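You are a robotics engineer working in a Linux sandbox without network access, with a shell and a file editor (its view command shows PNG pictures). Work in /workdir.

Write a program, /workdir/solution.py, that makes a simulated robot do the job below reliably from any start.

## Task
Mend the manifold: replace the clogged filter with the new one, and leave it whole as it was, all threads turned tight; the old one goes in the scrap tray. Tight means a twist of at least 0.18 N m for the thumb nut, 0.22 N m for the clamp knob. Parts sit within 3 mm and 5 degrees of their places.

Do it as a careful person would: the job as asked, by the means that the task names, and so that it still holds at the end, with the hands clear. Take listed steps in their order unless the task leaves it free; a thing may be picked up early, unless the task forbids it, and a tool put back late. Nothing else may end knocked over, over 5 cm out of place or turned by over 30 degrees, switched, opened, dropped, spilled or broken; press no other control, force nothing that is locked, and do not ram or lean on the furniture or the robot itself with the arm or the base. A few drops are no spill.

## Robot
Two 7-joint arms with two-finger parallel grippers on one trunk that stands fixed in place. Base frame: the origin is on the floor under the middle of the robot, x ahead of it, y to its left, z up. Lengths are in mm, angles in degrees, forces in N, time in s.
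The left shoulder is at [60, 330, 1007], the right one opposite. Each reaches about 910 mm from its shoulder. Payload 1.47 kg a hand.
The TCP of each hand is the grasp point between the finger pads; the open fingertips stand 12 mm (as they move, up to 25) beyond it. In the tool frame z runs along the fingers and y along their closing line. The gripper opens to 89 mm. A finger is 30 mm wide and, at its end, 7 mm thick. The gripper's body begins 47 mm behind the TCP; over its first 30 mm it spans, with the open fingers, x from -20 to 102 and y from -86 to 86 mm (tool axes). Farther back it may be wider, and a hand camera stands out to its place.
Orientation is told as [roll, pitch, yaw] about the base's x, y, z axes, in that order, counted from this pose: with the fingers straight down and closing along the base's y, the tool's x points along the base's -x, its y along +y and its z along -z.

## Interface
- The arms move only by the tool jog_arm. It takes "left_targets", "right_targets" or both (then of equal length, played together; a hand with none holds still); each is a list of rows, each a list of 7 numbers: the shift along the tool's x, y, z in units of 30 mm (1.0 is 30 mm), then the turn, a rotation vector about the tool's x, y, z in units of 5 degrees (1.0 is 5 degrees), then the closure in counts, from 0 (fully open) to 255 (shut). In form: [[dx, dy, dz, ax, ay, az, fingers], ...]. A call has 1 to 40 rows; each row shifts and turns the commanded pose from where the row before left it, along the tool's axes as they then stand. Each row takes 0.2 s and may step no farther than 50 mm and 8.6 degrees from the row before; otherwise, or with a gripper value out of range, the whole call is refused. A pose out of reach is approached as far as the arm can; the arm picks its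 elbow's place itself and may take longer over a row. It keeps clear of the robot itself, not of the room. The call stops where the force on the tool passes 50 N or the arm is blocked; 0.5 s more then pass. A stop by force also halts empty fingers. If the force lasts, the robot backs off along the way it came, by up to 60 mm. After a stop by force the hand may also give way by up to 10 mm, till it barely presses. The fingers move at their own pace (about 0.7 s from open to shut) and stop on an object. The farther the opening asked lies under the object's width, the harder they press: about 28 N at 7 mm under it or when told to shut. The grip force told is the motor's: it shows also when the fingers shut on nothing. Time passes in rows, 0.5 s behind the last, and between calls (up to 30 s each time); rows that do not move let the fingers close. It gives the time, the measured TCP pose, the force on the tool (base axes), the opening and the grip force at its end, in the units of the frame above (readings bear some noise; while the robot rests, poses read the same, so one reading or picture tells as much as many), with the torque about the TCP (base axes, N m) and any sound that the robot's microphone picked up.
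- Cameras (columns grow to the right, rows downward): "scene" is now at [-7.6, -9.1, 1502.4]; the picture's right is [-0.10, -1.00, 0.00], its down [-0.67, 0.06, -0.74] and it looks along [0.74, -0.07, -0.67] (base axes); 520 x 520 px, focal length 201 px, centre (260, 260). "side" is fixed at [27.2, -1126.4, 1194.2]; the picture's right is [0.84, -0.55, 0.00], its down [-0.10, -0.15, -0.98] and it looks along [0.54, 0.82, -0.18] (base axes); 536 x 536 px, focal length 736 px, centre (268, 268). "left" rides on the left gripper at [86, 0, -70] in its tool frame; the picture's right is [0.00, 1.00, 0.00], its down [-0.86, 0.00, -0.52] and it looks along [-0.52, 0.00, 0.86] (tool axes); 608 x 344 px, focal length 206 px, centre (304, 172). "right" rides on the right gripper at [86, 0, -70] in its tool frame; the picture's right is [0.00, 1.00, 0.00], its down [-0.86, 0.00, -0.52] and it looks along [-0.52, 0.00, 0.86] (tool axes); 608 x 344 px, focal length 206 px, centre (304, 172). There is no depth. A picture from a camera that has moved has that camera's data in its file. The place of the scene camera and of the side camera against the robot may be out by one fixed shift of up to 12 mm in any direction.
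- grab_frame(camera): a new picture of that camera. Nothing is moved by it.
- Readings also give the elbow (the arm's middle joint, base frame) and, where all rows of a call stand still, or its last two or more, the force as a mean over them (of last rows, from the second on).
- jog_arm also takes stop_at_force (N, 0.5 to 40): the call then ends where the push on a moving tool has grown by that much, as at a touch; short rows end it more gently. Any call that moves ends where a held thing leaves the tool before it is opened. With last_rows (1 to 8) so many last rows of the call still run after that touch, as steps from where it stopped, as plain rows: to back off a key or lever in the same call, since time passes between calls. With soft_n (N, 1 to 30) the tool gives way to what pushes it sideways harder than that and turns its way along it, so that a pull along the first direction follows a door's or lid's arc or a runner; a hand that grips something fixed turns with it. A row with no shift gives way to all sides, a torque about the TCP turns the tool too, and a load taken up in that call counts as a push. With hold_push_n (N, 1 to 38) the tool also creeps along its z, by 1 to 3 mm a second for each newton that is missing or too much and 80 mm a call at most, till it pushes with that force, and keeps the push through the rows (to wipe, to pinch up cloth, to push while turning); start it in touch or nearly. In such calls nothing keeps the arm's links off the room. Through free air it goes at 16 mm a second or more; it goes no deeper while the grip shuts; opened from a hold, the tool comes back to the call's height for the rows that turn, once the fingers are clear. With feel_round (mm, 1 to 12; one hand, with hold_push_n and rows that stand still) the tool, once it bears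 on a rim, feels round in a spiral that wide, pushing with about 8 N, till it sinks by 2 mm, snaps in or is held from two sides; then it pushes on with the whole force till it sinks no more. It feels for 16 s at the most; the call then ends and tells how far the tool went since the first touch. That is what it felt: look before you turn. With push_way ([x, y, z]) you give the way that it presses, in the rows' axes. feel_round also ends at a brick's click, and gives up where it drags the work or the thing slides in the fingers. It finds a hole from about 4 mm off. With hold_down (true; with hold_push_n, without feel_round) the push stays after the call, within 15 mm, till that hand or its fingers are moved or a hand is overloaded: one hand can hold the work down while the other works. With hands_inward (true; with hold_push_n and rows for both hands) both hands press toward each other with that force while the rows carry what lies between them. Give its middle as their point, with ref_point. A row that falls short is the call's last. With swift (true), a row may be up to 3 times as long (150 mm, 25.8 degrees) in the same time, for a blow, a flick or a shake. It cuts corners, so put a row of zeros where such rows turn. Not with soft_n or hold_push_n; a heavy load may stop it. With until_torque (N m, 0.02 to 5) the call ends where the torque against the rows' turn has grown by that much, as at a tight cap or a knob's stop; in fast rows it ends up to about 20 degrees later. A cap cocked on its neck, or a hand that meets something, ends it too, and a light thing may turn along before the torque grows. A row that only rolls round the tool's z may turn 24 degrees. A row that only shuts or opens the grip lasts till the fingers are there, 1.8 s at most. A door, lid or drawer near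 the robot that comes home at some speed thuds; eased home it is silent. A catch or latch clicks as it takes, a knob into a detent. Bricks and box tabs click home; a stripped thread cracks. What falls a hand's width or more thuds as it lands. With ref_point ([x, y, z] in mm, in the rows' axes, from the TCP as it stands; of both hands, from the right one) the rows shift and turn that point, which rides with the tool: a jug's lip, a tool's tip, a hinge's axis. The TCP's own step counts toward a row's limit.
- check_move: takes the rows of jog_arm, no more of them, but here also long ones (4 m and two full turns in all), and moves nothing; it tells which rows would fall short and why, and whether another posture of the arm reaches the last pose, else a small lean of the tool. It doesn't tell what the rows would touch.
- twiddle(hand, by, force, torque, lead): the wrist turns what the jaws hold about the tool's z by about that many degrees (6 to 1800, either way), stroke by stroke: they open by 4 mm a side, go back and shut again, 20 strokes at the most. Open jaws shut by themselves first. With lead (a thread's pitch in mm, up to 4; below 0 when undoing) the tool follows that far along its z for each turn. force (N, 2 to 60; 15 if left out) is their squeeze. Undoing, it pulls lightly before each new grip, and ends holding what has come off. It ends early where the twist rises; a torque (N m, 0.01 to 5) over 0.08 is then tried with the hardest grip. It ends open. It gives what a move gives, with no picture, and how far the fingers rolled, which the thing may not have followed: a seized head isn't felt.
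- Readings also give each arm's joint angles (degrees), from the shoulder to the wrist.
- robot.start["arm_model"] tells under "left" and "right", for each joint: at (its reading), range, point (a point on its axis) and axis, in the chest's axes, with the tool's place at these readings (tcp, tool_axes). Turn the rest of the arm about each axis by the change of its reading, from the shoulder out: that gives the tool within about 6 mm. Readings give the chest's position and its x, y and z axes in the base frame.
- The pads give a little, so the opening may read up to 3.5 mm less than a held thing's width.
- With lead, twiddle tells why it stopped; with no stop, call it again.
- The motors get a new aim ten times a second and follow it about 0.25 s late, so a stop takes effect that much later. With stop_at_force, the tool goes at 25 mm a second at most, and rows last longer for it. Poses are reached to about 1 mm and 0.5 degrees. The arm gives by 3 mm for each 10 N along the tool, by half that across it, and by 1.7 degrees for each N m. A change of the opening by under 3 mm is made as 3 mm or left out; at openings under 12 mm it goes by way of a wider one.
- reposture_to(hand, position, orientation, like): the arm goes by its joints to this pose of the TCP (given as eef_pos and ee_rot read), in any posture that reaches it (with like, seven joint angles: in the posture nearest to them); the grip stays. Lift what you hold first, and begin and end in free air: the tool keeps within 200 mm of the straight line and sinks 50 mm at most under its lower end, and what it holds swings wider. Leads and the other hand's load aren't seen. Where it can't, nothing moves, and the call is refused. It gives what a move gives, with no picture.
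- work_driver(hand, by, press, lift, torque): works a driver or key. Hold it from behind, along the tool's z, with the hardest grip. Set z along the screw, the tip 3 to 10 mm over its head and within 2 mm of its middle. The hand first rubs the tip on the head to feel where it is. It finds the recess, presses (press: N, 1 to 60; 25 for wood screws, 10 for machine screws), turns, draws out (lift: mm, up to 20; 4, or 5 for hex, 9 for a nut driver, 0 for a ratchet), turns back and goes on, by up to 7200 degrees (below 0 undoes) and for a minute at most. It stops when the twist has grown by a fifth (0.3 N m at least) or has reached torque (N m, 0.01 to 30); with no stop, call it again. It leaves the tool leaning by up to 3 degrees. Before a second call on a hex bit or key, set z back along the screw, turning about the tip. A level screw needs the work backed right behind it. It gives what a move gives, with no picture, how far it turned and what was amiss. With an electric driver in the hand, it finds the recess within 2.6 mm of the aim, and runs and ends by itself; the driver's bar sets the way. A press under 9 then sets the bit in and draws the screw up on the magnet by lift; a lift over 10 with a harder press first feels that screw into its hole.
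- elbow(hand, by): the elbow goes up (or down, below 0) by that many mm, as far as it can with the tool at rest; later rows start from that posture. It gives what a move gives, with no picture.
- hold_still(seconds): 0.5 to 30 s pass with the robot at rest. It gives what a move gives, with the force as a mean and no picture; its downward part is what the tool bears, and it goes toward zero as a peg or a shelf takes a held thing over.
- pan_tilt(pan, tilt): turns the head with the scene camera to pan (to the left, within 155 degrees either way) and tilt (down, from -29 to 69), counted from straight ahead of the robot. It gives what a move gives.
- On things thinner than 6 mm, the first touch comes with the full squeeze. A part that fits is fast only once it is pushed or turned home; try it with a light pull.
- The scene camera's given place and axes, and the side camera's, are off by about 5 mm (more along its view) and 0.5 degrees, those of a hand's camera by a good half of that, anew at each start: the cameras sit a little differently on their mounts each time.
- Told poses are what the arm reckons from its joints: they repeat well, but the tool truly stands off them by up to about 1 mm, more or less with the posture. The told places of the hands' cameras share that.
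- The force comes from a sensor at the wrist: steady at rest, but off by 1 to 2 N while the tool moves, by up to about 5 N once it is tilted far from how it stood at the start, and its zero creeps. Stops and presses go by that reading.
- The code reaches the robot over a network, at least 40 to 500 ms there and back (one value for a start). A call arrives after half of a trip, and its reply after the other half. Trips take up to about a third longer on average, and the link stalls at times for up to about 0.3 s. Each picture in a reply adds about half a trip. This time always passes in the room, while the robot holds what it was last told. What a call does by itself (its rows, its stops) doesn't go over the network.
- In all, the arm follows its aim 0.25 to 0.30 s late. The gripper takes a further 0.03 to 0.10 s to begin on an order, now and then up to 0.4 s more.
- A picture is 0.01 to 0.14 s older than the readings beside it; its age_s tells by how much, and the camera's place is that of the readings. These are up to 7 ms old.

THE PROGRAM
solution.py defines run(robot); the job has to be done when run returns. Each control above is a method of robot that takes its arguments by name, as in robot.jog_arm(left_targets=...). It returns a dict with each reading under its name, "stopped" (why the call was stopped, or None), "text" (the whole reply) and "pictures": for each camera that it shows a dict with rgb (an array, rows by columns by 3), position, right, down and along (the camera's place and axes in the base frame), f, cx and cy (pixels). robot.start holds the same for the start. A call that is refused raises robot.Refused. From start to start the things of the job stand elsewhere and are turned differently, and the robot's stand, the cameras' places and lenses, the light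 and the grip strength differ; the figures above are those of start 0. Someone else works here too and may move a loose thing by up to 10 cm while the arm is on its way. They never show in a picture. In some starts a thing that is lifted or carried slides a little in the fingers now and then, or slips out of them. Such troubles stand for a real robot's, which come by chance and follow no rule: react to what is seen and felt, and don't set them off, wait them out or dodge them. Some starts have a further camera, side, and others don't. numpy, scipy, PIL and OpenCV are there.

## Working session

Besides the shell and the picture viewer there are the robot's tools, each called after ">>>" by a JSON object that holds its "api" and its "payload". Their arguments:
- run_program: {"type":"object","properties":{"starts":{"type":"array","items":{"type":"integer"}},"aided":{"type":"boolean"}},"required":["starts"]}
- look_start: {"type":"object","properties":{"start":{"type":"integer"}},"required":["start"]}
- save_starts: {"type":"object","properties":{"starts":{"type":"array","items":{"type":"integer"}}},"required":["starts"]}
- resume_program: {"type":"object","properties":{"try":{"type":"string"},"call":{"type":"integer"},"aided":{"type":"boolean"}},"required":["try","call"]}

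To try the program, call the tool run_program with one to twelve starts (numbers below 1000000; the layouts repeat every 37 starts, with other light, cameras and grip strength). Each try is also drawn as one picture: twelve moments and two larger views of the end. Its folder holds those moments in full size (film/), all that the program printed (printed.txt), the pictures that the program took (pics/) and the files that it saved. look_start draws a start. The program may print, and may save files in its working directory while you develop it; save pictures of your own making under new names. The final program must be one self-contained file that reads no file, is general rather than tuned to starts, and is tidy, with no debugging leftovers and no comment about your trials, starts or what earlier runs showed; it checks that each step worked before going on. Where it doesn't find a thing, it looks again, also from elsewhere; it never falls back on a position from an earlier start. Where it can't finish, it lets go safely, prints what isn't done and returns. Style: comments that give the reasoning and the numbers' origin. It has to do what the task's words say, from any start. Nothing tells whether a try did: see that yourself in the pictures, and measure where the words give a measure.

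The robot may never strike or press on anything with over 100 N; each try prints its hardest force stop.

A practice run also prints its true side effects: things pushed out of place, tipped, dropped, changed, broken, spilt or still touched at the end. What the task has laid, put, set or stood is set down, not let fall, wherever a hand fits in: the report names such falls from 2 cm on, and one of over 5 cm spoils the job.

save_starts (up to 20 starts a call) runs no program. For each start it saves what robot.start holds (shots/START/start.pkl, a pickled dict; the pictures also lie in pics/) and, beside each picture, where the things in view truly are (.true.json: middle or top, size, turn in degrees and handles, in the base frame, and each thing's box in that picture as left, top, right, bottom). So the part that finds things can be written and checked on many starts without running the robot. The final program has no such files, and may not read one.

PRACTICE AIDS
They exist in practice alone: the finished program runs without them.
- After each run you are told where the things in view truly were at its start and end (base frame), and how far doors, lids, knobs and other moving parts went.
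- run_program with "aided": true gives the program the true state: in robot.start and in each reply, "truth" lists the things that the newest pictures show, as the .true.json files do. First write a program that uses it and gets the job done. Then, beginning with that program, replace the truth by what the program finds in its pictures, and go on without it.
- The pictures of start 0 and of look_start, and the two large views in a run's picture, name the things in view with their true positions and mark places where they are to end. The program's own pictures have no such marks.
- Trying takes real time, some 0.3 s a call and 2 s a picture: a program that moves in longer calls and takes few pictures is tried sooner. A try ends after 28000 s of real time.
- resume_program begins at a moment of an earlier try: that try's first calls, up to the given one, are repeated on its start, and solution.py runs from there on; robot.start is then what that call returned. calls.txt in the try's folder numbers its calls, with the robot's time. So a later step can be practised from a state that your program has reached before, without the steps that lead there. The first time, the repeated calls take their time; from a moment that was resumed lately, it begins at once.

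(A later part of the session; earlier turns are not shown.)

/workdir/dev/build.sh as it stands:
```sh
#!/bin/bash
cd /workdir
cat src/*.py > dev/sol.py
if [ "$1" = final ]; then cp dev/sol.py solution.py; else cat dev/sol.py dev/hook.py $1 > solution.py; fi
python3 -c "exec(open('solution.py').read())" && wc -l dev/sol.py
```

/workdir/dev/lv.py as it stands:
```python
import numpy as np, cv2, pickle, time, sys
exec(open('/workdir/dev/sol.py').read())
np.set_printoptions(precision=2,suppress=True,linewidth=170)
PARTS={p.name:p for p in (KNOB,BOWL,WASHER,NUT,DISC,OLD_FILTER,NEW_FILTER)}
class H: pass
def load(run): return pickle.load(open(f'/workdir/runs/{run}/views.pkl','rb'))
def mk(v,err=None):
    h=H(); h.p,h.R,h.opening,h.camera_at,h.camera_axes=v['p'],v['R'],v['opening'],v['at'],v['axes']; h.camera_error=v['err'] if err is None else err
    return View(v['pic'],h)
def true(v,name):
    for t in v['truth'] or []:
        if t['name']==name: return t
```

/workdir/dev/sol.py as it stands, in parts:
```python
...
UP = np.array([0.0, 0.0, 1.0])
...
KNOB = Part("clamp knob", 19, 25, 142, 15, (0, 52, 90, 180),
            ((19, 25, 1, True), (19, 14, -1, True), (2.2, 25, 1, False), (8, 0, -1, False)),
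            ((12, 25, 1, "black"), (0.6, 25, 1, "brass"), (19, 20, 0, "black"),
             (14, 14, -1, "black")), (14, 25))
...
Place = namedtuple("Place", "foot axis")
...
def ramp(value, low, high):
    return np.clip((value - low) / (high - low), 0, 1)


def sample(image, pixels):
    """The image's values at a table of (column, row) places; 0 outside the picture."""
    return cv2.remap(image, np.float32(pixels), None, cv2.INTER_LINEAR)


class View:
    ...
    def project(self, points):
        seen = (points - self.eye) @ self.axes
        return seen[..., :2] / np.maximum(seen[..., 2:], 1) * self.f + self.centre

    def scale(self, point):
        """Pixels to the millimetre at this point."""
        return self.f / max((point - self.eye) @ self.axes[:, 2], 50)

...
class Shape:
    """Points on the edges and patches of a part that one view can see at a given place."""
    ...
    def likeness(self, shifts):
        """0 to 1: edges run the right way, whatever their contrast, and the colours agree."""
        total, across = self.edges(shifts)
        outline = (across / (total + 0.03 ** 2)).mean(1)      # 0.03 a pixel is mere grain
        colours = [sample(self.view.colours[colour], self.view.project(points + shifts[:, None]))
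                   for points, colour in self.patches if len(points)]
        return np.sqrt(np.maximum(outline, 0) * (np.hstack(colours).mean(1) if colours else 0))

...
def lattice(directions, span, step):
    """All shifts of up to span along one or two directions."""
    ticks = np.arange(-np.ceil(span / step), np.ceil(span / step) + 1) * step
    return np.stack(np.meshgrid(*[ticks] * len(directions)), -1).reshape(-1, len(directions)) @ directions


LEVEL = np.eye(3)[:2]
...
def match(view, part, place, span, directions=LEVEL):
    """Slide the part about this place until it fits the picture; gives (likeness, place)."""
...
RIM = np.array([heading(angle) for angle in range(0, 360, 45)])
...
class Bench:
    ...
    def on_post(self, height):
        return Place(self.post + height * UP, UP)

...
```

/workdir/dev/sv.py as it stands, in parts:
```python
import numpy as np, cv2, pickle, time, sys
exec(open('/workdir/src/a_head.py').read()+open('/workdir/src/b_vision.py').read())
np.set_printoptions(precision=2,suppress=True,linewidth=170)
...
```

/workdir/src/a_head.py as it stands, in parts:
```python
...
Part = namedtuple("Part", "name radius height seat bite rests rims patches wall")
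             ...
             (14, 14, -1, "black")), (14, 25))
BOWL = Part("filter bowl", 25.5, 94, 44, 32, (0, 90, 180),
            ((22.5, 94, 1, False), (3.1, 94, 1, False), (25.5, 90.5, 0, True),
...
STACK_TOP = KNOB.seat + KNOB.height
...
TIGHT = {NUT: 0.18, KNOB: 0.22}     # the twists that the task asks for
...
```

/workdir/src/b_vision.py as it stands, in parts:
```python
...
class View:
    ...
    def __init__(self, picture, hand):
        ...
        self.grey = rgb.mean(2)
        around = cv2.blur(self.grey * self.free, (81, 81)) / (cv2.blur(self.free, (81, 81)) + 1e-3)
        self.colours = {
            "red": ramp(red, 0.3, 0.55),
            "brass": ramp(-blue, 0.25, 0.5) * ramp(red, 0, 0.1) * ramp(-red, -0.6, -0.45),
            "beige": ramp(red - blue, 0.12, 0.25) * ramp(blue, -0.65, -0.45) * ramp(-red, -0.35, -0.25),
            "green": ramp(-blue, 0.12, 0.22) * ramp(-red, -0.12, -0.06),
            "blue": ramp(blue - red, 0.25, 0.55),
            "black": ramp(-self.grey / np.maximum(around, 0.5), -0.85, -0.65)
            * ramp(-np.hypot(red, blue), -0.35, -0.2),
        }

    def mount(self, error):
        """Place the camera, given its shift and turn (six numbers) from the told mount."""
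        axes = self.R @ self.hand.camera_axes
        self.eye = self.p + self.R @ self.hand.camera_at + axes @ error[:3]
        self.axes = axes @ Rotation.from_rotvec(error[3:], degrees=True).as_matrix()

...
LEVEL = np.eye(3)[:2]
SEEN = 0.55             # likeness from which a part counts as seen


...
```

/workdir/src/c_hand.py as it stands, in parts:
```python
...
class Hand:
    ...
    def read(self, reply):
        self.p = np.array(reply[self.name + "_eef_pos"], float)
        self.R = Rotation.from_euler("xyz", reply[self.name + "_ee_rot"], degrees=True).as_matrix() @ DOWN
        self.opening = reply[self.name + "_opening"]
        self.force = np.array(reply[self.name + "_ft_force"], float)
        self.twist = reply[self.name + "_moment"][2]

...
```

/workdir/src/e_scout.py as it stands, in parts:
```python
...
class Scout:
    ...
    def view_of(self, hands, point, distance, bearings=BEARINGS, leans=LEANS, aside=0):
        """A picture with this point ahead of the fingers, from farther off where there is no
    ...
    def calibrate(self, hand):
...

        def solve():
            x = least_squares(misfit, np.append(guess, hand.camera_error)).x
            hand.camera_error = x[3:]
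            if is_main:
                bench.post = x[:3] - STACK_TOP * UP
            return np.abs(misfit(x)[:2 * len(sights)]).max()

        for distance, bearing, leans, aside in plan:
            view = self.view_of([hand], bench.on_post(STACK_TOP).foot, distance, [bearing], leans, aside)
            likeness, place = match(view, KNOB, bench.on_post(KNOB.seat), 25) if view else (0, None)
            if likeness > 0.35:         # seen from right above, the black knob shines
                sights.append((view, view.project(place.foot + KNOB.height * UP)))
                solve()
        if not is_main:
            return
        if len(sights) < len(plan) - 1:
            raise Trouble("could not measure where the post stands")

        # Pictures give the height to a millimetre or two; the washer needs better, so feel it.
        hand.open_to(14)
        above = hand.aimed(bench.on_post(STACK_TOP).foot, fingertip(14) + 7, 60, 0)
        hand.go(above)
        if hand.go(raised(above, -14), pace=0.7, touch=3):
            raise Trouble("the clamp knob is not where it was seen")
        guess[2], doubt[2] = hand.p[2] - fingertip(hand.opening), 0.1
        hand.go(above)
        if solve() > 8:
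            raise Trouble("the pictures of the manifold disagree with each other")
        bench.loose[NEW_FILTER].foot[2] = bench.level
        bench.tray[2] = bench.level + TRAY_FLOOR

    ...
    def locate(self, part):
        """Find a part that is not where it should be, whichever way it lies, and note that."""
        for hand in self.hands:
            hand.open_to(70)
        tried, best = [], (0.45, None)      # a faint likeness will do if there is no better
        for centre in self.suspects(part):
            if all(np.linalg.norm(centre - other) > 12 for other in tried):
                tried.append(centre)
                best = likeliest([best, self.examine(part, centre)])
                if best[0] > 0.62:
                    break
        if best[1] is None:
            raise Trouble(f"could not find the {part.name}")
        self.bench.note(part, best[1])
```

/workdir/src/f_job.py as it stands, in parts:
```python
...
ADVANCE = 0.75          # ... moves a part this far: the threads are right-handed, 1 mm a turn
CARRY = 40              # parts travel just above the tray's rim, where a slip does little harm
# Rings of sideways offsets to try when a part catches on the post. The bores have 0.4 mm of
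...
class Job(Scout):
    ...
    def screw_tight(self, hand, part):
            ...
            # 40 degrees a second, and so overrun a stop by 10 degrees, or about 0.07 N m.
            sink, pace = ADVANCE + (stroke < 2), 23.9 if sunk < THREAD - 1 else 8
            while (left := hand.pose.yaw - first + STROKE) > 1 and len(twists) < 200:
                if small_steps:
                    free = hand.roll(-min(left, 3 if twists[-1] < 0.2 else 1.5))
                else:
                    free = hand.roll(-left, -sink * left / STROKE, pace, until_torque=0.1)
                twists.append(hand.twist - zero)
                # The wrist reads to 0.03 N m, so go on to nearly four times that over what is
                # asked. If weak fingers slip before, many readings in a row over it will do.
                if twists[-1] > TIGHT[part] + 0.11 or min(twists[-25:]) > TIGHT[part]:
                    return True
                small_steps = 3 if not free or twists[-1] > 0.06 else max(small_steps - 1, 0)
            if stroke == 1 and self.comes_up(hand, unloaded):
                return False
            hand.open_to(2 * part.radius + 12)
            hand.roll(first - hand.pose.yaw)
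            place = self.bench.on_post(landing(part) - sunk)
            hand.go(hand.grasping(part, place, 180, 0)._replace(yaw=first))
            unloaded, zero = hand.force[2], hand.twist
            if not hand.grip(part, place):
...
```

```bash
cd /workdir; cat > dev/c2.py <<'EOF'
exec(open('/workdir/dev/lv.py').read())
tiles=[]
for r in ['016_start0','016_start19','016_start22','016_start23','014_start18','014_start13']:
    V=load(r); cal=[v for v in V if any(s.startswith('calibrate') for s in v['stack'])]
    row=[]
    for v in (cal+cal)[:9]:
        w=mk(v); t=true(v,'clamp knob'); top=np.array([*t['centre'][:2],t['foot_top_z'][1]])
        u,vv=w.project(top).astype(int)
        im=cv2.copyMakeBorder(v['pic']['rgb'],60,60,60,60,cv2.BORDER_CONSTANT)
        row.append(cv2.resize(im[vv+60-50:vv+60+50,u+60-50:u+60+50],(170,170),interpolation=cv2.INTER_CUBIC))
    tiles.append(np.hstack(row))
cv2.imwrite('dev/m.png',np.vstack(tiles)[...,::-1])
EOF
python3 dev/c2.py
```

```text
(no output)
```

View /workdir/dev/m.png

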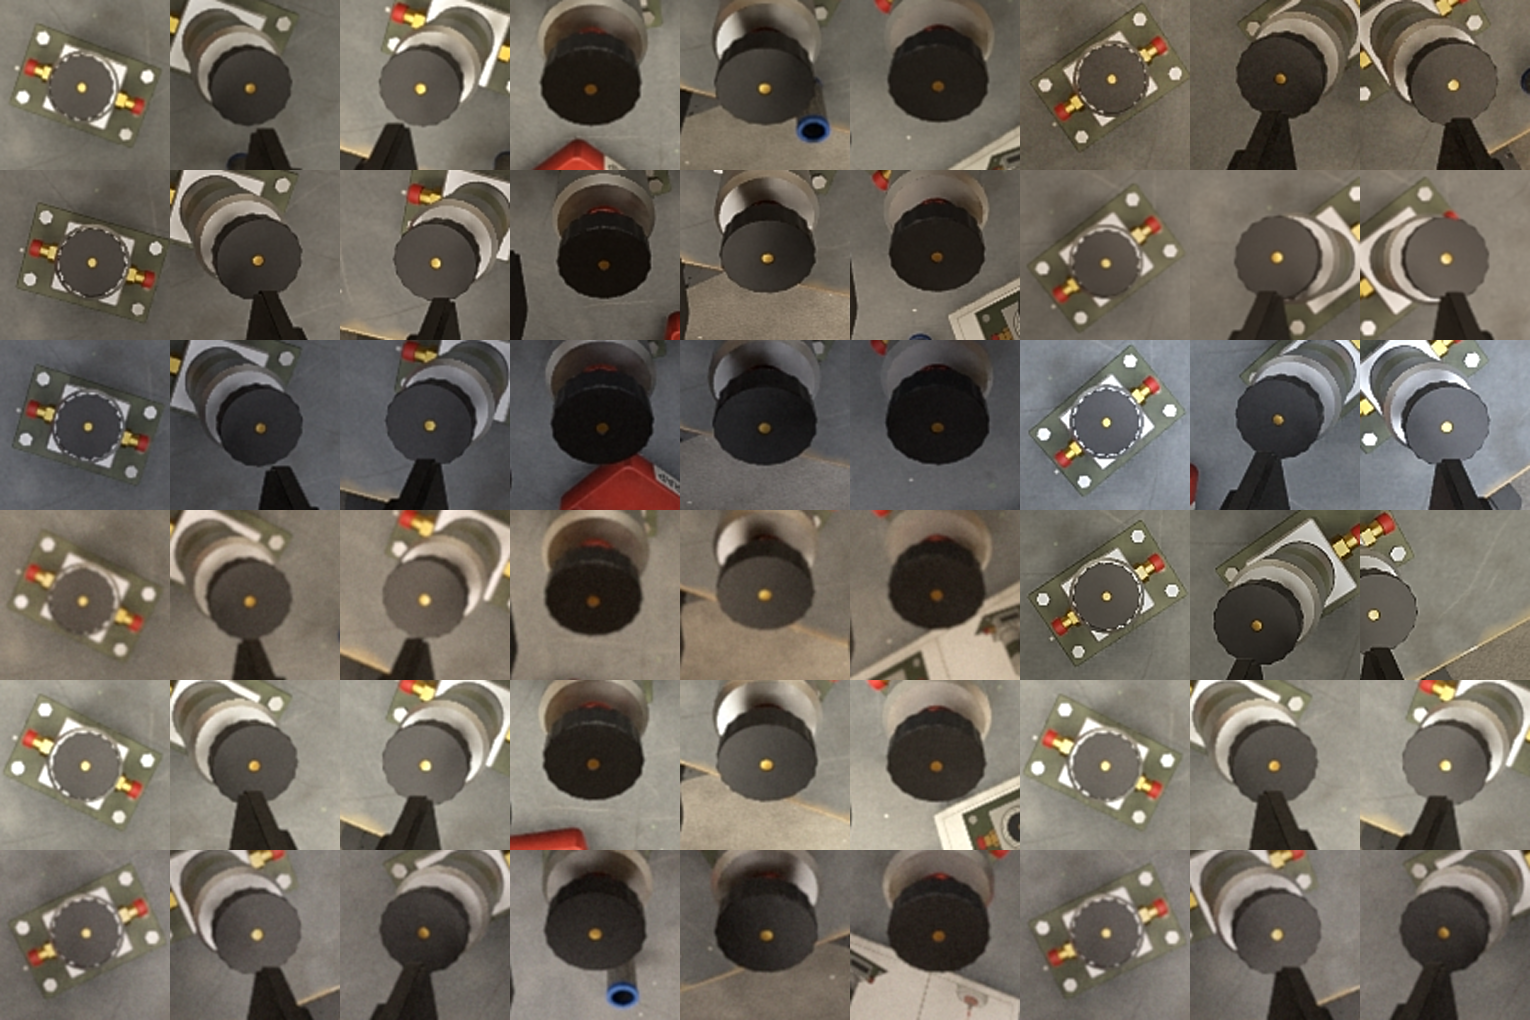

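```bash
cd /workdir; cat > dev/c3.py <<'EOF'
exec(open('/workdir/dev/lv.py').read())
import glob, os
def variants(w):
    log=np.log(w.rgb+0.1); red,blue=log[...,0]-log[...,1],log[...,2]-log[...,1]
    w.colours['brass2']=ramp(-blue,0.25,0.5)*np.maximum(ramp(red,0,0.1),ramp(w.grey,1.1,1.4))*ramp(-red,-0.6,-0.45)
    w.colours['brass3']=ramp(-blue,0.2,0.4)*np.maximum(ramp(red,0,0.1),ramp(w.grey,1.1,1.4))*ramp(-red,-0.6,-0.45)
    w.colours['dull']=ramp(-w.grey,-1.4,-1.1)*ramp(-np.hypot(red,blue),-0.35,-0.2)
P={'old':KNOB,
 'b2':KNOB._replace(patches=((12,25,1,'black'),(0.6,25,1,'brass2'),(19,20,0,'black'))),
 'only':KNOB._replace(patches=((0.6,25,1,'brass2'),)),
 'only3':KNOB._replace(patches=((0.6,25,1,'brass3'),)),
 'dull':KNOB._replace(patches=((12,25,1,'dull'),(0.6,25,1,'brass3'))),
 }
res={k:[] for k in P}
for d in sorted(glob.glob('runs/01[346]_*')):
    V=load(os.path.basename(d))
    for v in [v for v in V if any(s.startswith('calibrate') for s in v['stack'])]:
        w=mk(v,np.zeros(6)); variants(w); t=true(v,'clamp knob'); pl=Place(np.array([*t['centre'][:2],t['foot_top_z'][0]]),UP)
        for k,p in P.items():
            l,q=match(w,p,pl,8)
            sh=lattice(LEVEL,25,1.3/w.scale(pl.foot)); L=Shape(w,p,q).likeness(sh); far=np.linalg.norm(sh,axis=1)>6
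            res[k].append((l,L[far].max(),np.linalg.norm(q.foot-pl.foot)))
for k,r in res.items():
    r=np.array(r); print(k,len(r),'true',np.percentile(r[:,0],[0,5,25,50]),'false',np.percentile(r[:,1],[50,95,100]),'margin',np.percentile(r[:,0]-r[:,1],[0,5,50]),'off',r[:,2].max())
EOF
python3 dev/c3.py
```

```text
old 189 true [0.31 0.4  0.56 0.86] false [0.37 0.42 0.46] margin [-0.04  0.04  0.49] off 7.911484606006131
b2 189 true [0.31 0.44 0.58 0.86] false [0.37 0.42 0.46] margin [-0.03  0.07  0.5 ] off 7.911484606006131
only 189 true [0.   0.22 0.55 0.9 ] false [0.   0.49 0.57] margin [-0.29 -0.08  0.9 ] off 15.36823512077885
only3 189 true [0.04 0.44 0.75 0.91] false [0.01 0.52 0.57] margin [-0.31  0.08  0.88] off 7.911484606006131
dull 189 true [0.56 0.69 0.81 0.91] false [0.42 0.5  0.54] margin [0.14 0.23 0.48] off 7.911484606006131
```

```bash
cd /workdir; cat > dev/c4.py <<'EOF'
exec(open('/workdir/dev/lv.py').read())
import glob, os
out=[]
for d in sorted(glob.glob('runs/01[346]_*')):
    V=load(os.path.basename(d))
    for v in [v for v in V if any(s.startswith('calibrate') for s in v['stack'])]:
        w=mk(v,np.zeros(6)); t=true(v,'clamp knob'); pl=Place(np.array([*t['centre'][:2],t['foot_top_z'][0]]),UP)
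        log=np.log(w.rgb+0.1); red,blue=log[...,0]-log[...,1],log[...,2]-log[...,1]
        w.colours['dull']=ramp(-w.grey,-1.4,-1.1)*ramp(-np.hypot(red,blue),-0.35,-0.2)
        l,q=match(w,KNOB._replace(patches=((12,25,1,'dull'),)),pl,8)
        px=w.project(q.foot+25*UP)[None,None]
        ring=w.project(q.foot+25*UP+1.3*RIM)[None]
        out.append((sample(red,px)[0,0],sample(blue,px)[0,0],sample(w.grey,px)[0,0],sample(red,ring).mean(),sample(blue,ring).mean(),sample(w.grey,w.project(q.foot+25*UP+12*RIM)[None]).mean(),w.scale(q.foot+25*UP)))
o=np.array(out); print(np.percentile(o,[0,2,10,50,90,100],axis=0)); print(o[np.argsort(-o[:,1])[:12]])
EOF
python3 dev/c4.py
```

```text
[[-0.02 -0.96  0.41 -0.   -0.71  0.16  0.99]
 [ 0.01 -0.92  0.44  0.02 -0.69  0.17  0.99]
 [ 0.04 -0.82  0.52  0.05 -0.62  0.23  1.03]
 [ 0.16 -0.6   1.19  0.16 -0.5   0.48  1.33]
 [ 0.36 -0.3   1.84  0.31 -0.28  0.75  1.57]
 [ 0.4  -0.16  2.14  0.35 -0.16  0.86  1.64]]
[[ 0.02 -0.16  2.04  0.03 -0.16  0.86  1.32]
 [ 0.04 -0.17  1.74  0.03 -0.17  0.78  1.32]
 [ 0.01 -0.2   1.47  0.01 -0.19  0.61  1.03]
 [-0.02 -0.2   1.49 -0.   -0.21  0.69  1.05]
 [-0.   -0.23  1.46  0.01 -0.23  0.62  1.06]
 [ 0.02 -0.23  1.88  0.03 -0.24  0.74  1.37]
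 [ 0.03 -0.24  1.92  0.05 -0.24  0.86  1.31]
 [ 0.04 -0.24  1.88  0.04 -0.24  0.85  1.32]
 [ 0.02 -0.25  2.09  0.03 -0.23  0.84  1.33]
 [ 0.02 -0.25  2.08  0.03 -0.24  0.82  1.33]
 [-0.01 -0.27  1.45  0.01 -0.25  0.67  1.33]
 [ 0.05 -0.27  1.94  0.05 -0.25  0.79  1.04]]
```

```bash
cd /workdir; cat > dev/c5.py <<'EOF'
exec(open('/workdir/dev/lv.py').read())
import glob, os, collections
def variants(w):
    log=np.log(w.rgb+0.1); red,blue=log[...,0]-log[...,1],log[...,2]-log[...,1]
    w.colours['yellow']=ramp(-blue,0.08,0.2)*ramp(-red,-0.6,-0.45)
    w.colours['dull']=ramp(-w.grey,-1.2,-0.9)*ramp(-np.hypot(red,blue),-0.3,-0.15)
P={'dull':KNOB._replace(patches=((12,25,1,'dull'),(0.6,25,1,'yellow'))),
   'dull2':KNOB._replace(patches=((12,25,1,'dull'),(5,25,1,'dull'),(0.6,25,1,'yellow'),(0.3,25,1,'yellow'))),
   'y':KNOB._replace(patches=((0.6,25,1,'yellow'),)),
 }
res={k:[] for k in P}
other=collections.defaultdict(list)
for d in sorted(glob.glob('runs/01[346]_*')):
    V=load(os.path.basename(d))
    for i,v in enumerate(V):
        if any(s.startswith('calibrate') for s in v['stack']):
            w=mk(v,np.zeros(6)); variants(w); t=true(v,'clamp knob'); pl=Place(np.array([*t['centre'][:2],t['foot_top_z'][0]]),UP)
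            for k,p in P.items():
                l,q=match(w,p,pl,8)
                sh=lattice(LEVEL,25,1.3/w.scale(pl.foot)); L=Shape(w,p,q).likeness(sh); far=np.linalg.norm(sh,axis=1)>6
                res[k].append((l,L[far].max(),np.linalg.norm(q.foot-pl.foot)))
        elif v['stack'] and ':' in v['stack'][-1] and d>'runs/016':
            kind,name=v['stack'][-1].split(':')
            if kind in('measure','sight','park','put_on_post','put_in_tray') and name in PARTS or kind=='park':
                for m in v['matches']:
                    if m[0]==name: other[kind,name].append(round(float(m[4]),2)); break
for k,r in res.items():
    r=np.array(r); print(k,len(r),'true',np.percentile(r[:,0],[0,5,25,50]),'false',np.percentile(r[:,1],[50,95,100]),'margin',np.percentile(r[:,0]-r[:,1],[0,5,50]),'off',r[:,2].max())
for k in sorted(other): print(k,sorted(other[k]))
EOF
python3 dev/c5.py
```

```text
dull 189 true [0.7  0.79 0.87 0.91] false [0.43 0.5  0.55] margin [0.19 0.3  0.48] off 7.911484606006131
dull2 189 true [0.7  0.8  0.87 0.91] false [0.43 0.49 0.54] margin [0.21 0.3  0.48] off 7.911484606006131
y 189 true [0.7  0.79 0.87 0.91] false [0.29 0.56 0.61] margin [0.12 0.24 0.63] off 7.911484606006131
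('measure', 'clamp knob') [0.74, 0.8, 0.81, 0.82, 0.83, 0.88]
('measure', 'clogged filter') [0.25, 0.26, 0.26, 0.28, 0.28, 0.28, 0.28, 0.28, 0.32, 0.35, 0.38]
('measure', 'end disc') [0.75, 0.8, 0.83, 0.92, 0.92, 0.97]
('measure', 'fiber washer') [0.9, 0.9, 0.91, 0.93, 0.94, 0.94]
('measure', 'filter bowl') [0.77, 0.86, 0.87, 0.88, 0.9, 0.92]
('measure', 'new filter') [0.87, 0.88, 0.88, 0.89, 0.97, 0.98]
('measure', 'thumb nut') [0.9, 0.93, 0.95, 0.96, 0.97, 0.97]
('sight', 'clamp knob') [0.73, 0.77, 0.86]
('sight', 'clogged filter') [0.76]
('sight', 'end disc') [0.81, 0.84, 0.89]
('sight', 'fiber washer') [0.9, 0.93, 0.94]
('sight', 'filter bowl') [0.79, 0.92, 0.92]
('sight', 'new filter') [0.94, 0.94, 0.98]
('sight', 'thumb nut') [0.95, 0.98, 0.98]
```

```bash
cd /workdir; python3 - <<'EOF'
import re
def sub(path, old, new):
    s=open(path).read(); assert s.count(old)==1,(path,old,s.count(old)); open(path,'w').write(s.replace(old,new))
sub('src/a_head.py','''BOWL = Part(''','''# Seen from right above, the knob's top shines grey and its brass centre pale yellow.
KNOB_FROM_ABOVE = KNOB._replace(patches=((12, 25, 1, "dull"), (0.6, 25, 1, "yellow")))
BOWL = Part(''')
sub('src/b_vision.py','''            "black": ramp(''','''            "yellow": ramp(-blue, 0.08, 0.2) * ramp(-red, -0.6, -0.45),
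            "dull": ramp(-self.grey, -1.2, -0.9) * ramp(-np.hypot(red, blue), -0.3, -0.15),
            "black": ramp(''')
sub('src/e_scout.py','''        def solve():
            x = least_squares(misfit, np.append(guess, hand.camera_error)).x
            hand.camera_error = x[3:]
            if is_main:
                bench.post = x[:3] - STACK_TOP * UP
            return np.abs(misfit(x)[:2 * len(sights)]).max()

        for distance, bearing, leans, aside in plan:
            view = self.view_of([hand], bench.on_post(STACK_TOP).foot, distance, [bearing], leans, aside)
            likeness, place = match(view, KNOB, bench.on_post(KNOB.seat), 25) if view else (0, None)
            if likeness > 0.35:         # seen from right above, the black knob shines
                sights.append((view, view.project(place.foot + KNOB.height * UP)))
                solve()
''','''        def solve():
            """Adopt the best fit, unless something misses by over six times its scatter."""
            x = least_squares(misfit, np.append(guess, hand.camera_error)).x
            if np.abs(misfit(x)).max() > 6:
                return False
            hand.camera_error = x[3:]
            if is_main:
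                bench.post = x[:3] - STACK_TOP * UP
            return True

        for distance, bearing, leans, aside in plan:
            for turn in (0, -15, 15):
                view = self.view_of([hand], bench.on_post(STACK_TOP).foot, distance, [bearing + turn], leans, aside)
                likeness, place = match(view, KNOB_FROM_ABOVE, bench.on_post(KNOB.seat), 25) if view else (0, None)
                if likeness > SURE:
                    sights.append((view, view.project(place.foot + KNOB.height * UP)))
                    if solve():
                        break
                    sights.pop()
''')
sub('src/e_scout.py','''        if solve() > 8:
''','''        if not solve():
''')
sub('src/e_scout.py','if best[0] > 0.62:','if best[0] > SURE:')
sub('src/b_vision.py','''SEEN = 0.55             # likeness from which a part counts as seen
''','''SEEN = 0.55             # likeness from which a part counts as seen; clutter gets up to 0.5
SURE = 0.62             # and from which no second look is needed
''')
sub('src/f_job.py','''                # The wrist reads to 0.03 N m, so go on to nearly four times that over what is
                # asked. If weak fingers slip before, many readings in a row over it will do.
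                if twists[-1] > TIGHT[part] + 0.11 or min(twists[-25:]) > TIGHT[part]:
                    return True
''','''                if any(sum(twist > TIGHT[part] + margin for twist in twists) >= count
                       for count, margin in PROOFS):
                    return True
''')
sub('src/f_job.py','''CARRY = 40 ''','''# What proves a thread tight, as (so many readings, so far over the twist asked for). The wrist
# reads to 0.03 N m, so one reading needs a wide margin; weak fingers slip before they get there.
PROOFS = ((1, 0.11), (6, 0.05), (20, 0.0))
CARRY = 40 ''')
EOF
dev/build.sh
cat > dev/c6.py <<'EOF'
exec(open('/workdir/dev/lv.py').read())
import glob, os
for d in sorted(glob.glob('runs/01[36]_*')):
    V=load(os.path.basename(d)); cal=[v for v in V if any(s.startswith('calibrate') for s in v['stack'])]
    if len(cal)<9: continue
    out=[]; post=None
    for main,vs in ((True,cal[:6]),(False,cal[6:])):
        t=true(vs[0],'clamp knob'); top=np.array([*t['centre'][:2],t['foot_top_z'][1]])
        guess,doubt=(top+0,np.array([10,10,.5])) if main else (post,np.ones(3))
        S=[]
        for v in vs:
            w=mk(v,np.zeros(6)); l,q=match(w,KNOB_FROM_ABOVE,Place(top-25*UP,UP),25); S.append((w,w.project(q.foot+25*UP)))
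        def misfit(x):
            m=[]
            for w,p in S: w.mount(x[3:]); m+=list((w.project(x[:3])-p)/.25)
            return [*m,*((x[:3]-guess)/doubt),*(x[3:]/[2,2,5,.3,.3,.3])]
        x=least_squares(misfit,np.append(guess,np.zeros(6))).x; r=np.abs(misfit(x))
        if main: post=x[:3]
        out.append(f"{r[:2*len(S)].max():.1f} {r[2*len(S):].max():.1f} dp {x[:3]-top} e {x[3:]}")
    print(d[5:],*out)
EOF
python3 dev/c6.py
```

```text
1471 dev/sol.py
013_start0 1.6 1.8 dp [-0.28  0.33 -0.52] e [1.87 0.75 0.65 0.53 0.31 0.08] 0.4 1.2 dp [-0.03 -0.42 -0.34] e [-1.97  2.39  3.11 -0.24 -0.2   0.2 ]
013_start1 1.7 2.3 dp [-0.05  1.26 -0.88] e [-1.94  4.58 -4.63  0.32  0.01  0.61] 2.3 2.3 dp [-1.15  0.68 -0.85] e [-4.62 -1.99 -2.4   0.14  0.11 -0.2 ]
013_start12 1.2 1.1 dp [-0.01  0.2   0.32] e [ 2.22 -0.98  4.05 -0.1  -0.02  0.03] 1.5 1.3 dp [0.02 0.71 0.23] e [ 1.83 -0.81 -3.03  0.06  0.38 -0.22]
013_start2 1.3 1.0 dp [1.11 0.55 0.05] e [ 0.44  0.42  3.05 -0.07 -0.3  -0.09] 0.9 0.9 dp [ 0.85  0.89 -0.15] e [ 0.47 -1.77 -3.28  0.09  0.21  0.09]
013_start3 1.1 1.1 dp [ 0.03  0.19 -0.22] e [ 0.38 -1.35 -1.24  0.32 -0.04 -0.06] 2.2 1.1 dp [-0.5   0.31 -0.51] e [-0.89 -1.97  0.98  0.29  0.32 -0.03]
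013_start4 0.5 0.9 dp [-0.09 -0.21  0.02] e [ 1.87 -1.84 -0.25  0.16  0.05 -0.04] 1.3 1.2 dp [-0.03 -0.22 -0.84] e [ 0.12  0.49  2.08  0.35  0.22 -0.05]
013_start5 1.6 1.3 dp [ 0.6   0.59 -0.48] e [-1.4   1.12 -6.    0.22  0.39 -0.15] 0.8 1.4 dp [ 0.66 -0.21 -0.59] e [-2.81 -1.5  -2.28  0.14 -0.04 -0.01]
013_start6 1.0 1.0 dp [-0.38  0.33 -0.13] e [ 0.58 -0.81 -0.18  0.22  0.3   0.15] 0.3 1.0 dp [-0.27 -0.34 -0.21] e [-1.99  1.75  5.04 -0.04 -0.08 -0.08]
013_start7 1.7 0.8 dp [-0.83  2.58 -0.3 ] e [-0.09 -0.87 -0.92  0.25  0.14  0.08] 0.6 0.8 dp [-0.67  2.18 -0.73] e [-0.99  1.46  3.99  0.11  0.02 -0.03]
013_start8 2.0 1.2 dp [ 0.05  0.35 -0.61] e [-0.67  2.05 -1.35  0.37  0.15 -0.11] 0.8 0.7 dp [ 0.25  0.17 -1.31] e [-0.05  1.4  -1.6   0.13  0.06  0.08]
013_start9 1.8 1.5 dp [ 0.18 -0.86 -0.04] e [-2.71  3.06 -1.44  0.06  0.21 -0.4 ] 1.9 1.4 dp [-0.41 -0.88 -0.06] e [ 1.14 -1.92 -6.09  0.08  0.41 -0.09]
016_start0 1.9 1.0 dp [-0.22  0.32 -0.34] e [1.98 0.22 0.14 0.27 0.27 0.09] 0.6 1.2 dp [ 0.05 -0.4  -0.02] e [-1.79  2.39  2.86 -0.3  -0.23 -0.12]
016_start19 0.9 1.8 dp [0.1  0.1  0.17] e [-2.6  -2.37 -8.87  0.03 -0.19  0.32] 0.4 1.3 dp [-0.4   0.51 -0.08] e [ 0.12 -2.65 -3.47  0.13 -0.02 -0.23]
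016_start22 1.2 0.9 dp [-0.    0.7   0.27] e [-1.82 -0.55  3.58 -0.05  0.08 -0.13] 1.0 1.5 dp [ 0.37  0.13 -0.69] e [-0.81  2.97 -0.17  0.13  0.06  0.03]
016_start23 1.2 1.2 dp [-0.    0.27 -0.41] e [ 2.44 -1.44 -4.91  0.31 -0.2  -0.13] 0.4 0.7 dp [-0.01  0.31 -0.58] e [ 0.11 -0.08  0.47  0.09 -0.   -0.2 ]
```

>>> {"api": "run_program", "payload": {"starts": [23,24,25,26,27,28,29,30,31,32,33,35], "aided": true}}

```text
start 23: the program ran to its end; ended at 1090 s after 588 calls; force stops 0; side effects: none; picture: runs/020_start23/film.png
truly, at the start (base frame, mm): bowl seal middle [640.0, -50.0, 782.0], turned -90.0 degrees; new filter middle [629.0, -226.0, 770.0], turned 176.0 degrees; filter bowl middle [640.0, -50.0, 831.0], turned -90.0 degrees; fiber washer middle [640.0, -50.0, 880.0], turned -90.0 degrees; clamp knob middle [640.0, -50.0, 894.0], turned -90.0 degrees; scrap top [688.0, 294.0, 744.0], turned -53.0 degrees
truly, at the end (base frame, mm): bowl seal middle [640.0, -50.0, 782.0], turned -90.0 degrees; new filter middle [640.0, -50.0, 818.0], turned -168.0 degrees; filter bowl middle [640.0, -50.0, 831.0], turned -49.0 degrees; fiber washer middle [640.0, -50.0, 880.0], turned -76.0 degrees; clamp knob middle [640.0, -50.0, 894.0], turned -84.0 degrees; clogged filter middle [689.0, 297.0, 774.0], turned -100.0 degrees; scrap top [688.0, 294.0, 744.0], turned -53.0 degrees; scrap tray middle [688.0, 294.0, 755.0], turned -53.0 degrees
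t 1089.7 calls 588 views 95 cpu 48

start 24: the program ran to its end; ended at 1298 s after 591 calls; force stops 0; side effects: none; picture: runs/020_start24/film.png
truly, at the start (base frame, mm): bowl seal middle [640.0, -50.0, 782.0], turned -90.0 degrees; new filter middle [602.0, -429.0, 770.0], turned -5.0 degrees; filter bowl middle [640.0, -50.0, 831.0], turned -90.0 degrees; clamp knob middle [640.0, -50.0, 894.0], turned -90.0 degrees; scrap top [749.0, 289.0, 744.0], turned -121.0 degrees
truly, at the end (base frame, mm): bowl seal middle [640.0, -50.0, 782.0], turned -90.0 degrees; new filter middle [640.0, -49.0, 818.0], turned 31.0 degrees; end disc middle [640.0, -50.0, 851.0], turned -75.0 degrees; filter bowl middle [640.0, -50.0, 831.0], turned -105.0 degrees; thumb nut middle [640.0, -50.0, 859.0], turned -15.0 degrees; clamp knob middle [640.0, -50.0, 894.0], turned -70.0 degrees; clogged filter middle [751.0, 292.0, 774.0], turned -84.0 degrees; scrap top [749.0, 289.0, 744.0], turned -121.0 degrees; scrap tray middle [749.0, 289.0, 755.0], turned -121.0 degrees
t 1298.0 calls 591 views 92 cpu 20

start 25: the program ran to its end; ended at 1222 s after 658 calls; force stops 0; side effects: none; picture: runs/020_start25/film.png
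truly, at the start (base frame, mm): bowl seal middle [640.0, -100.0, 782.0], turned -90.0 degrees; new filter middle [646.0, -279.0, 770.0], turned 49.0 degrees; filter bowl middle [640.0, -100.0, 831.0], turned -90.0 degrees; fiber washer middle [640.0, -100.0, 880.0], turned -90.0 degrees; clamp knob middle [640.0, -100.0, 894.0], turned -90.0 degrees; scrap top [611.0, 103.0, 744.0], turned -125.0 degrees
truly, at the end (base frame, mm): bowl seal middle [640.0, -100.0, 782.0], turned -90.0 degrees; new filter middle [641.0, -100.0, 818.0], turned 66.0 degrees; filter bowl middle [640.0, -99.0, 831.0], turned -84.0 degrees; fiber washer middle [640.0, -100.0, 880.0], turned -89.0 degrees; clamp knob middle [640.0, -100.0, 894.0], turned -75.0 degrees; clogged filter middle [610.0, 104.0, 774.0], turned -84.0 degrees; scrap top [611.0, 103.0, 744.0], turned -125.0 degrees
Note: the end disc slipped from the fingers.
Note: the filter bowl slipped from the fingers.
Note: could not stand the filter bowl on the bench.
t 1222.2 calls 658 views 111 cpu 50

start 26: the program ran to its end; ended at 1027 s after 568 calls; force stops 0; side effects: none; picture: runs/020_start26/film.png
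truly, at the start (base frame, mm): bowl seal middle [640.0, -50.0, 782.0], turned -90.0 degrees; new filter middle [725.0, -222.0, 770.0], turned -161.0 degrees; filter bowl middle [640.0, -50.0, 831.0], turned -90.0 degrees; fiber washer middle [640.0, -50.0, 880.0], turned -90.0 degrees; clamp knob middle [640.0, -50.0, 894.0], turned -90.0 degrees; scrap top [660.0, 283.0, 744.0], turned -67.0 degrees
truly, at the end (base frame, mm): bowl seal middle [640.0, -50.0, 782.0], turned -90.0 degrees; new filter middle [641.0, -49.0, 818.0], turned 149.0 degrees; filter bowl middle [640.0, -50.0, 831.0], turned -60.0 degrees; fiber washer middle [640.0, -50.0, 880.0], turned -106.0 degrees; clamp knob middle [640.0, -50.0, 894.0], turned -77.0 degrees; clogged filter middle [662.0, 281.0, 774.0], turned -85.0 degrees; scrap top [660.0, 283.0, 744.0], turned -67.0 degrees; scrap tray middle [660.0, 283.0, 755.0], turned -67.0 degrees
Note: the new filter slipped from the fingers.
t 1027.2 calls 568 views 84 cpu 19

start 27: the program ran to its end; ended at 1337 s after 731 calls; force stops 0; side effects: none; picture: runs/020_start27/film.png
truly, at the start (base frame, mm): bowl seal middle [640.0, 0.0, 782.0], turned -90.0 degrees; new filter middle [674.0, -288.0, 770.0], turned 47.0 degrees; filter bowl middle [640.0, 0.0, 831.0], turned -90.0 degrees; fiber washer middle [640.0, 0.0, 880.0], turned -90.0 degrees; clamp knob middle [640.0, 0.0, 894.0], turned -90.0 degrees; scrap top [781.0, 327.0, 744.0], turned -52.0 degrees
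truly, at the end (base frame, mm): bowl seal middle [640.0, 0.0, 782.0], turned -90.0 degrees; new filter middle [639.0, -1.0, 818.0], turned 64.0 degrees; filter bowl middle [640.0, 0.0, 831.0], turned -73.0 degrees; fiber washer middle [640.0, 0.0, 880.0], turned -105.0 degrees; clamp knob middle [640.0, 0.0, 894.0], turned 124.0 degrees; clogged filter middle [784.0, 326.0, 774.0], turned -91.0 degrees; scrap top [781.0, 327.0, 744.0], turned -52.0 degrees
Note: the end disc slipped from the fingers.
Note: the clamp knob slipped from the fingers.
t 1336.4 calls 731 views 122 cpu 38

start 28: the program ran to its end; ended at 1024 s after 550 calls; force stops 0; side effects: none; picture: runs/020_start28/film.png
truly, at the start (base frame, mm): bowl seal middle [640.0, 0.0, 782.0], turned -90.0 degrees; new filter middle [668.0, -221.0, 770.0], turned 114.0 degrees; filter bowl middle [640.0, 0.0, 831.0], turned -90.0 degrees; fiber washer middle [640.0, 0.0, 880.0], turned -90.0 degrees; clamp knob middle [640.0, 0.0, 894.0], turned -90.0 degrees; scrap top [696.0, 282.0, 744.0], turned -101.0 degrees
truly, at the end (base frame, mm): bowl seal middle [640.0, 0.0, 782.0], turned -90.0 degrees; new filter middle [641.0, -1.0, 818.0], turned 127.0 degrees; filter bowl middle [640.0, 0.0, 831.0], turned -119.0 degrees; fiber washer middle [640.0, 0.0, 880.0], turned -105.0 degrees; clamp knob middle [640.0, 0.0, 894.0], turned -82.0 degrees; clogged filter middle [697.0, 281.0, 774.0], turned -95.0 degrees; scrap top [696.0, 282.0, 744.0], turned -101.0 degrees; scrap tray middle [696.0, 282.0, 755.0], turned -101.0 degrees
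t 1023.6 calls 550 views 79 cpu 17

start 29: the program ran to its end; ended at 1064 s after 562 calls; force stops 0; side effects: none; picture: runs/020_start29/film.png
truly, at the start (base frame, mm): bowl seal middle [690.0, -100.0, 782.0], turned -90.0 degrees; new filter middle [603.0, -185.0, 770.0], turned -63.0 degrees; filter bowl middle [690.0, -100.0, 831.0], turned -90.0 degrees; fiber washer middle [690.0, -100.0, 880.0], turned -90.0 degrees; clamp knob middle [690.0, -100.0, 894.0], turned -90.0 degrees; scrap top [707.0, 246.0, 744.0], turned -81.0 degrees
truly, at the end (base frame, mm): bowl seal middle [690.0, -100.0, 782.0], turned -90.0 degrees; new filter middle [690.0, -99.0, 818.0], turned -43.0 degrees; filter bowl middle [690.0, -100.0, 831.0], turned -60.0 degrees; fiber washer middle [690.0, -100.0, 880.0], turned -105.0 degrees; clamp knob middle [690.0, -100.0, 894.0], turned -70.0 degrees; clogged filter middle [711.0, 245.0, 774.0], turned -95.0 degrees; scrap top [707.0, 246.0, 744.0], turned -81.0 degrees; scrap tray middle [707.0, 246.0, 755.0], turned -81.0 degrees
t 1063.8 calls 562 views 84 cpu 17

start 30: the program ran to its end; ended at 1051 s after 554 calls; force stops 0; side effects: none; picture: runs/020_start30/film.png
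truly, at the start (base frame, mm): bowl seal middle [640.0, -100.0, 782.0], turned -90.0 degrees; new filter middle [661.0, -277.0, 770.0], turned -11.0 degrees; filter bowl middle [640.0, -100.0, 831.0], turned -90.0 degrees; fiber washer middle [640.0, -100.0, 880.0], turned -90.0 degrees; clamp knob middle [640.0, -100.0, 894.0], turned -90.0 degrees; scrap top [722.0, 234.0, 744.0], turned -99.0 degrees
truly, at the end (base frame, mm): bowl seal middle [640.0, -100.0, 782.0], turned -90.0 degrees; new filter middle [639.0, -100.0, 818.0], turned 7.0 degrees; filter bowl middle [641.0, -100.0, 831.0], turned -60.0 degrees; fiber washer middle [640.0, -100.0, 880.0], turned -55.0 degrees; clamp knob middle [640.0, -100.0, 894.0], turned -80.0 degrees; clogged filter middle [721.0, 238.0, 774.0], turned -96.0 degrees; scrap top [722.0, 234.0, 744.0], turned -99.0 degrees; scrap tray middle [722.0, 234.0, 755.0], turned -99.0 degrees
t 1050.8 calls 554 views 84 cpu 16

start 31: the program ran to its end; ended at 1102 s after 617 calls; force stops 0; side effects: none; picture: runs/020_start31/film.png
truly, at the start (base frame, mm): bowl seal middle [640.0, -50.0, 782.0], turned -90.0 degrees; new filter middle [683.0, -320.0, 770.0], turned -21.0 degrees; filter bowl middle [640.0, -50.0, 831.0], turned -90.0 degrees; fiber washer middle [640.0, -50.0, 880.0], turned -90.0 degrees; clamp knob middle [640.0, -50.0, 894.0], turned -90.0 degrees; scrap top [615.0, 263.0, 744.0], turned -60.0 degrees
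truly, at the end (base frame, mm): bowl seal middle [640.0, -50.0, 782.0], turned -90.0 degrees; new filter middle [640.0, -50.0, 818.0], turned -12.0 degrees; end disc middle [640.0, -50.0, 851.0], turned -113.0 degrees; filter bowl middle [640.0, -49.0, 831.0], turned -105.0 degrees; fiber washer middle [640.0, -50.0, 880.0], turned -75.0 degrees; thumb nut middle [640.0, -50.0, 859.0], turned -121.0 degrees; clamp knob middle [640.0, -50.0, 894.0], turned -70.0 degrees; clogged filter middle [611.0, 270.0, 774.0], turned -83.0 degrees; scrap top [615.0, 263.0, 744.0], turned -60.0 degrees; scrap tray middle [615.0, 263.0, 755.0], turned -60.0 degrees
t 1101.8 calls 617 views 77 cpu 16

start 32: the program ran to its end; ended at 1014 s after 546 calls; force stops 0; side effects: none; picture: runs/020_start32/film.png
truly, at the start (base frame, mm): bowl seal middle [640.0, -150.0, 782.0], turned -90.0 degrees; new filter middle [560.0, -299.0, 770.0], turned -148.0 degrees; filter bowl middle [640.0, -150.0, 831.0], turned -90.0 degrees; clamp knob middle [640.0, -150.0, 894.0], turned -90.0 degrees; scrap top [679.0, 174.0, 744.0], turned -83.0 degrees
truly, at the end (base frame, mm): bowl seal middle [640.0, -150.0, 782.0], turned -90.0 degrees; new filter middle [640.0, -150.0, 818.0], turned -135.0 degrees; end disc middle [640.0, -150.0, 851.0], turned -74.0 degrees; filter bowl middle [640.0, -150.0, 831.0], turned -60.0 degrees; thumb nut middle [640.0, -150.0, 859.0], turned -30.0 degrees; clamp knob middle [640.0, -150.0, 894.0], turned -83.0 degrees; clogged filter middle [682.0, 175.0, 774.0], turned -83.0 degrees; scrap top [679.0, 174.0, 744.0], turned -83.0 degrees; scrap tray middle [679.0, 174.0, 755.0], turned -83.0 degrees
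t 1013.6 calls 546 views 81 cpu 15

start 33: the program ran to its end; ended at 987 s after 564 calls; force stops 0; side effects: none; picture: runs/020_start33/film.png
truly, at the start (base frame, mm): bowl seal middle [640.0, -100.0, 782.0], turned -90.0 degrees; new filter middle [538.0, -199.0, 770.0], turned 51.0 degrees; filter bowl middle [640.0, -100.0, 831.0], turned -90.0 degrees; fiber washer middle [640.0, -100.0, 880.0], turned -90.0 degrees; clamp knob middle [640.0, -100.0, 894.0], turned -90.0 degrees; scrap top [680.0, 163.0, 744.0], turned -69.0 degrees
truly, at the end (base frame, mm): bowl seal middle [640.0, -100.0, 782.0], turned -90.0 degrees; new filter middle [640.0, -100.0, 818.0], turned 48.0 degrees; filter bowl middle [640.0, -100.0, 831.0], turned -60.0 degrees; fiber washer middle [640.0, -100.0, 880.0], turned -106.0 degrees; clamp knob middle [640.0, -100.0, 894.0], turned -70.0 degrees; clogged filter middle [682.0, 159.0, 774.0], turned -88.0 degrees; scrap top [680.0, 163.0, 744.0], turned -69.0 degrees; scrap tray middle [680.0, 163.0, 755.0], turned -69.0 degrees
t 987.3 calls 564 views 77 cpu 15

start 35: the program ran to its end; ended at 946 s after 532 calls; force stops 0; side effects: none; picture: runs/020_start35/film.png
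truly, at the start (base frame, mm): bowl seal middle [640.0, -50.0, 782.0], turned -90.0 degrees; new filter middle [739.0, -268.0, 770.0], turned 98.0 degrees; filter bowl middle [640.0, -50.0, 831.0], turned -90.0 degrees; fiber washer middle [640.0, -50.0, 880.0], turned -90.0 degrees; clamp knob middle [640.0, -50.0, 894.0], turned -90.0 degrees; scrap top [689.0, 215.0, 744.0], turned -101.0 degrees
truly, at the end (base frame, mm): bowl seal middle [640.0, -50.0, 782.0], turned -90.0 degrees; new filter middle [641.0, -50.0, 818.0], turned 118.0 degrees; end disc middle [640.0, -50.0, 851.0], turned -75.0 degrees; filter bowl middle [640.0, -50.0, 831.0], turned -105.0 degrees; fiber washer middle [640.0, -50.0, 880.0], turned -75.0 degrees; clamp knob middle [640.0, -50.0, 894.0], turned -70.0 degrees; clogged filter middle [688.0, 212.0, 774.0], turned -89.0 degrees; scrap top [689.0, 215.0, 744.0], turned -101.0 degrees; scrap tray middle [689.0, 215.0, 755.0], turned -101.0 degrees
t 946.4 calls 532 views 77 cpu 16
```

```bash
cd /workdir; cat > dev/tw.py <<'EOF'
import sys,re,glob
for d in sorted(glob.glob(f'/workdir/runs/{sys.argv[1]}_*')):
    L=open(d+'/trace.txt').read().split('\n'); cur=None
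    for l in L:
        if '> screw_tight' in l: cur=[l.split(',')[1][:-1],[],0,None,None]
        elif cur:
            m=re.search(r'(roll|go|grip)\((.*?)\) = .*yaw (-?\d+) F .* M (-?[\d.]+) w ([\d.]+) g ([\d.]+)',l)
            if m:
                yaw,M=float(m[3]),float(m[4])
                if m[1]=='go': cur[3]=M
                if m[1]=='roll' and m[2].startswith('-'):
                    cur[1].append(round(M-(cur[3] or 0),2)); cur[2]+=(cur[4]-yaw) if cur[4] is not None else 270; g=m[6]
                cur[4]=yaw
            if '< screw_tight' in l or '! screw_tight' in l:
                big=[x for x in cur[1] if x>0.05]
                print(d[-7:],cur[0][:9],l.split()[-1],'turn',cur[2],'g',g,'n',len(big),big[:4],'..',big[-6:]); cur=None
EOF
python3 dev/tw.py 020
```

```text
Traceback (most recent call last):
  File "/workdir/dev/tw.py", line 16, in <module>
    print(d[-7:],cur[0][:9],l.split()[-1],'turn',cur[2],'g',g,'n',len(big),big[:4],'..',big[-6:]); cur=None
                                                            ^
NameError: name 'g' is not defined
```

```bash
cd /workdir; grep -n "Dropped\|SOUND" runs/020_start2[567]/trace.txt | cut -c1-220
```

```text
runs/020_start25/trace.txt:504:  550.7 #302    ! go(right,([580.08 -499.82 804.40],-198.08,0),pace=5,touch=15) Dropped the end disc slipped from the fingers
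runs/020_start25/trace.txt:505:  550.7 #302   ! lift(right) Dropped the end disc slipped from the fingers
runs/020_start25/trace.txt:506:  550.7 #302  ! pick(end disc,fn) Dropped the end disc slipped from the fingers
runs/020_start25/trace.txt:720:  800.2 #436    ! go(right,([705.23 -246.16 863.50],-158.37,0.00),pace=18) Dropped the filter bowl slipped from the fingers
runs/020_start25/trace.txt:721:  800.2 #436   ! carry(right,([639.95 -100.09 993.50],-158.37,0.00)) Dropped the filter bowl slipped from the fingers
runs/020_start25/trace.txt:722:  800.2 #436  ! put_on_post(right) Dropped the filter bowl slipped from the fingers
runs/020_start26/trace.txt:453:  491.8 #274    ! go(right,([711.30 -192.78 845.60],-154.20,0.00),pace=18) Dropped the new filter slipped from the fingers
runs/020_start26/trace.txt:454:  491.8 #274   ! carry(right,([640.14 -49.47 975.60],-154.20,0.00)) Dropped the new filter slipped from the fingers
runs/020_start26/trace.txt:455:  491.8 #274  ! put_on_post(right) Dropped the new filter slipped from the fingers
runs/020_start27/trace.txt:354:  425.0 #227       SOUND heard: thud
runs/020_start27/trace.txt:355:  425.0 #227    ! go(left,([725.79 135.92 935.40],150.43,0),pace=35) Dropped the end disc slipped from the fingers
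runs/020_start27/trace.txt:356:  425.0 #227   ! carry(left,([740.85 160.40 805.40],166.02,0.00)) Dropped the end disc slipped from the fingers
runs/020_start27/trace.txt:357:  425.0 #227  ! park(left,fn) Dropped the end disc slipped from the fingers
runs/020_start27/trace.txt:1039: 1061.4 #586       SOUND heard: thud
runs/020_start27/trace.txt:1043: 1067.0 #589    ! screw_tight(left,clamp knob) Dropped the clamp knob slipped from the fingers
runs/020_start27/trace.txt:1044: 1067.0 #589   ! thread_on(left,285.43) Dropped the clamp knob slipped from the fingers
runs/020_start27/trace.txt:1045: 1067.0 #589  ! put_on_post(left) Dropped the clamp knob slipped from the fingers
```

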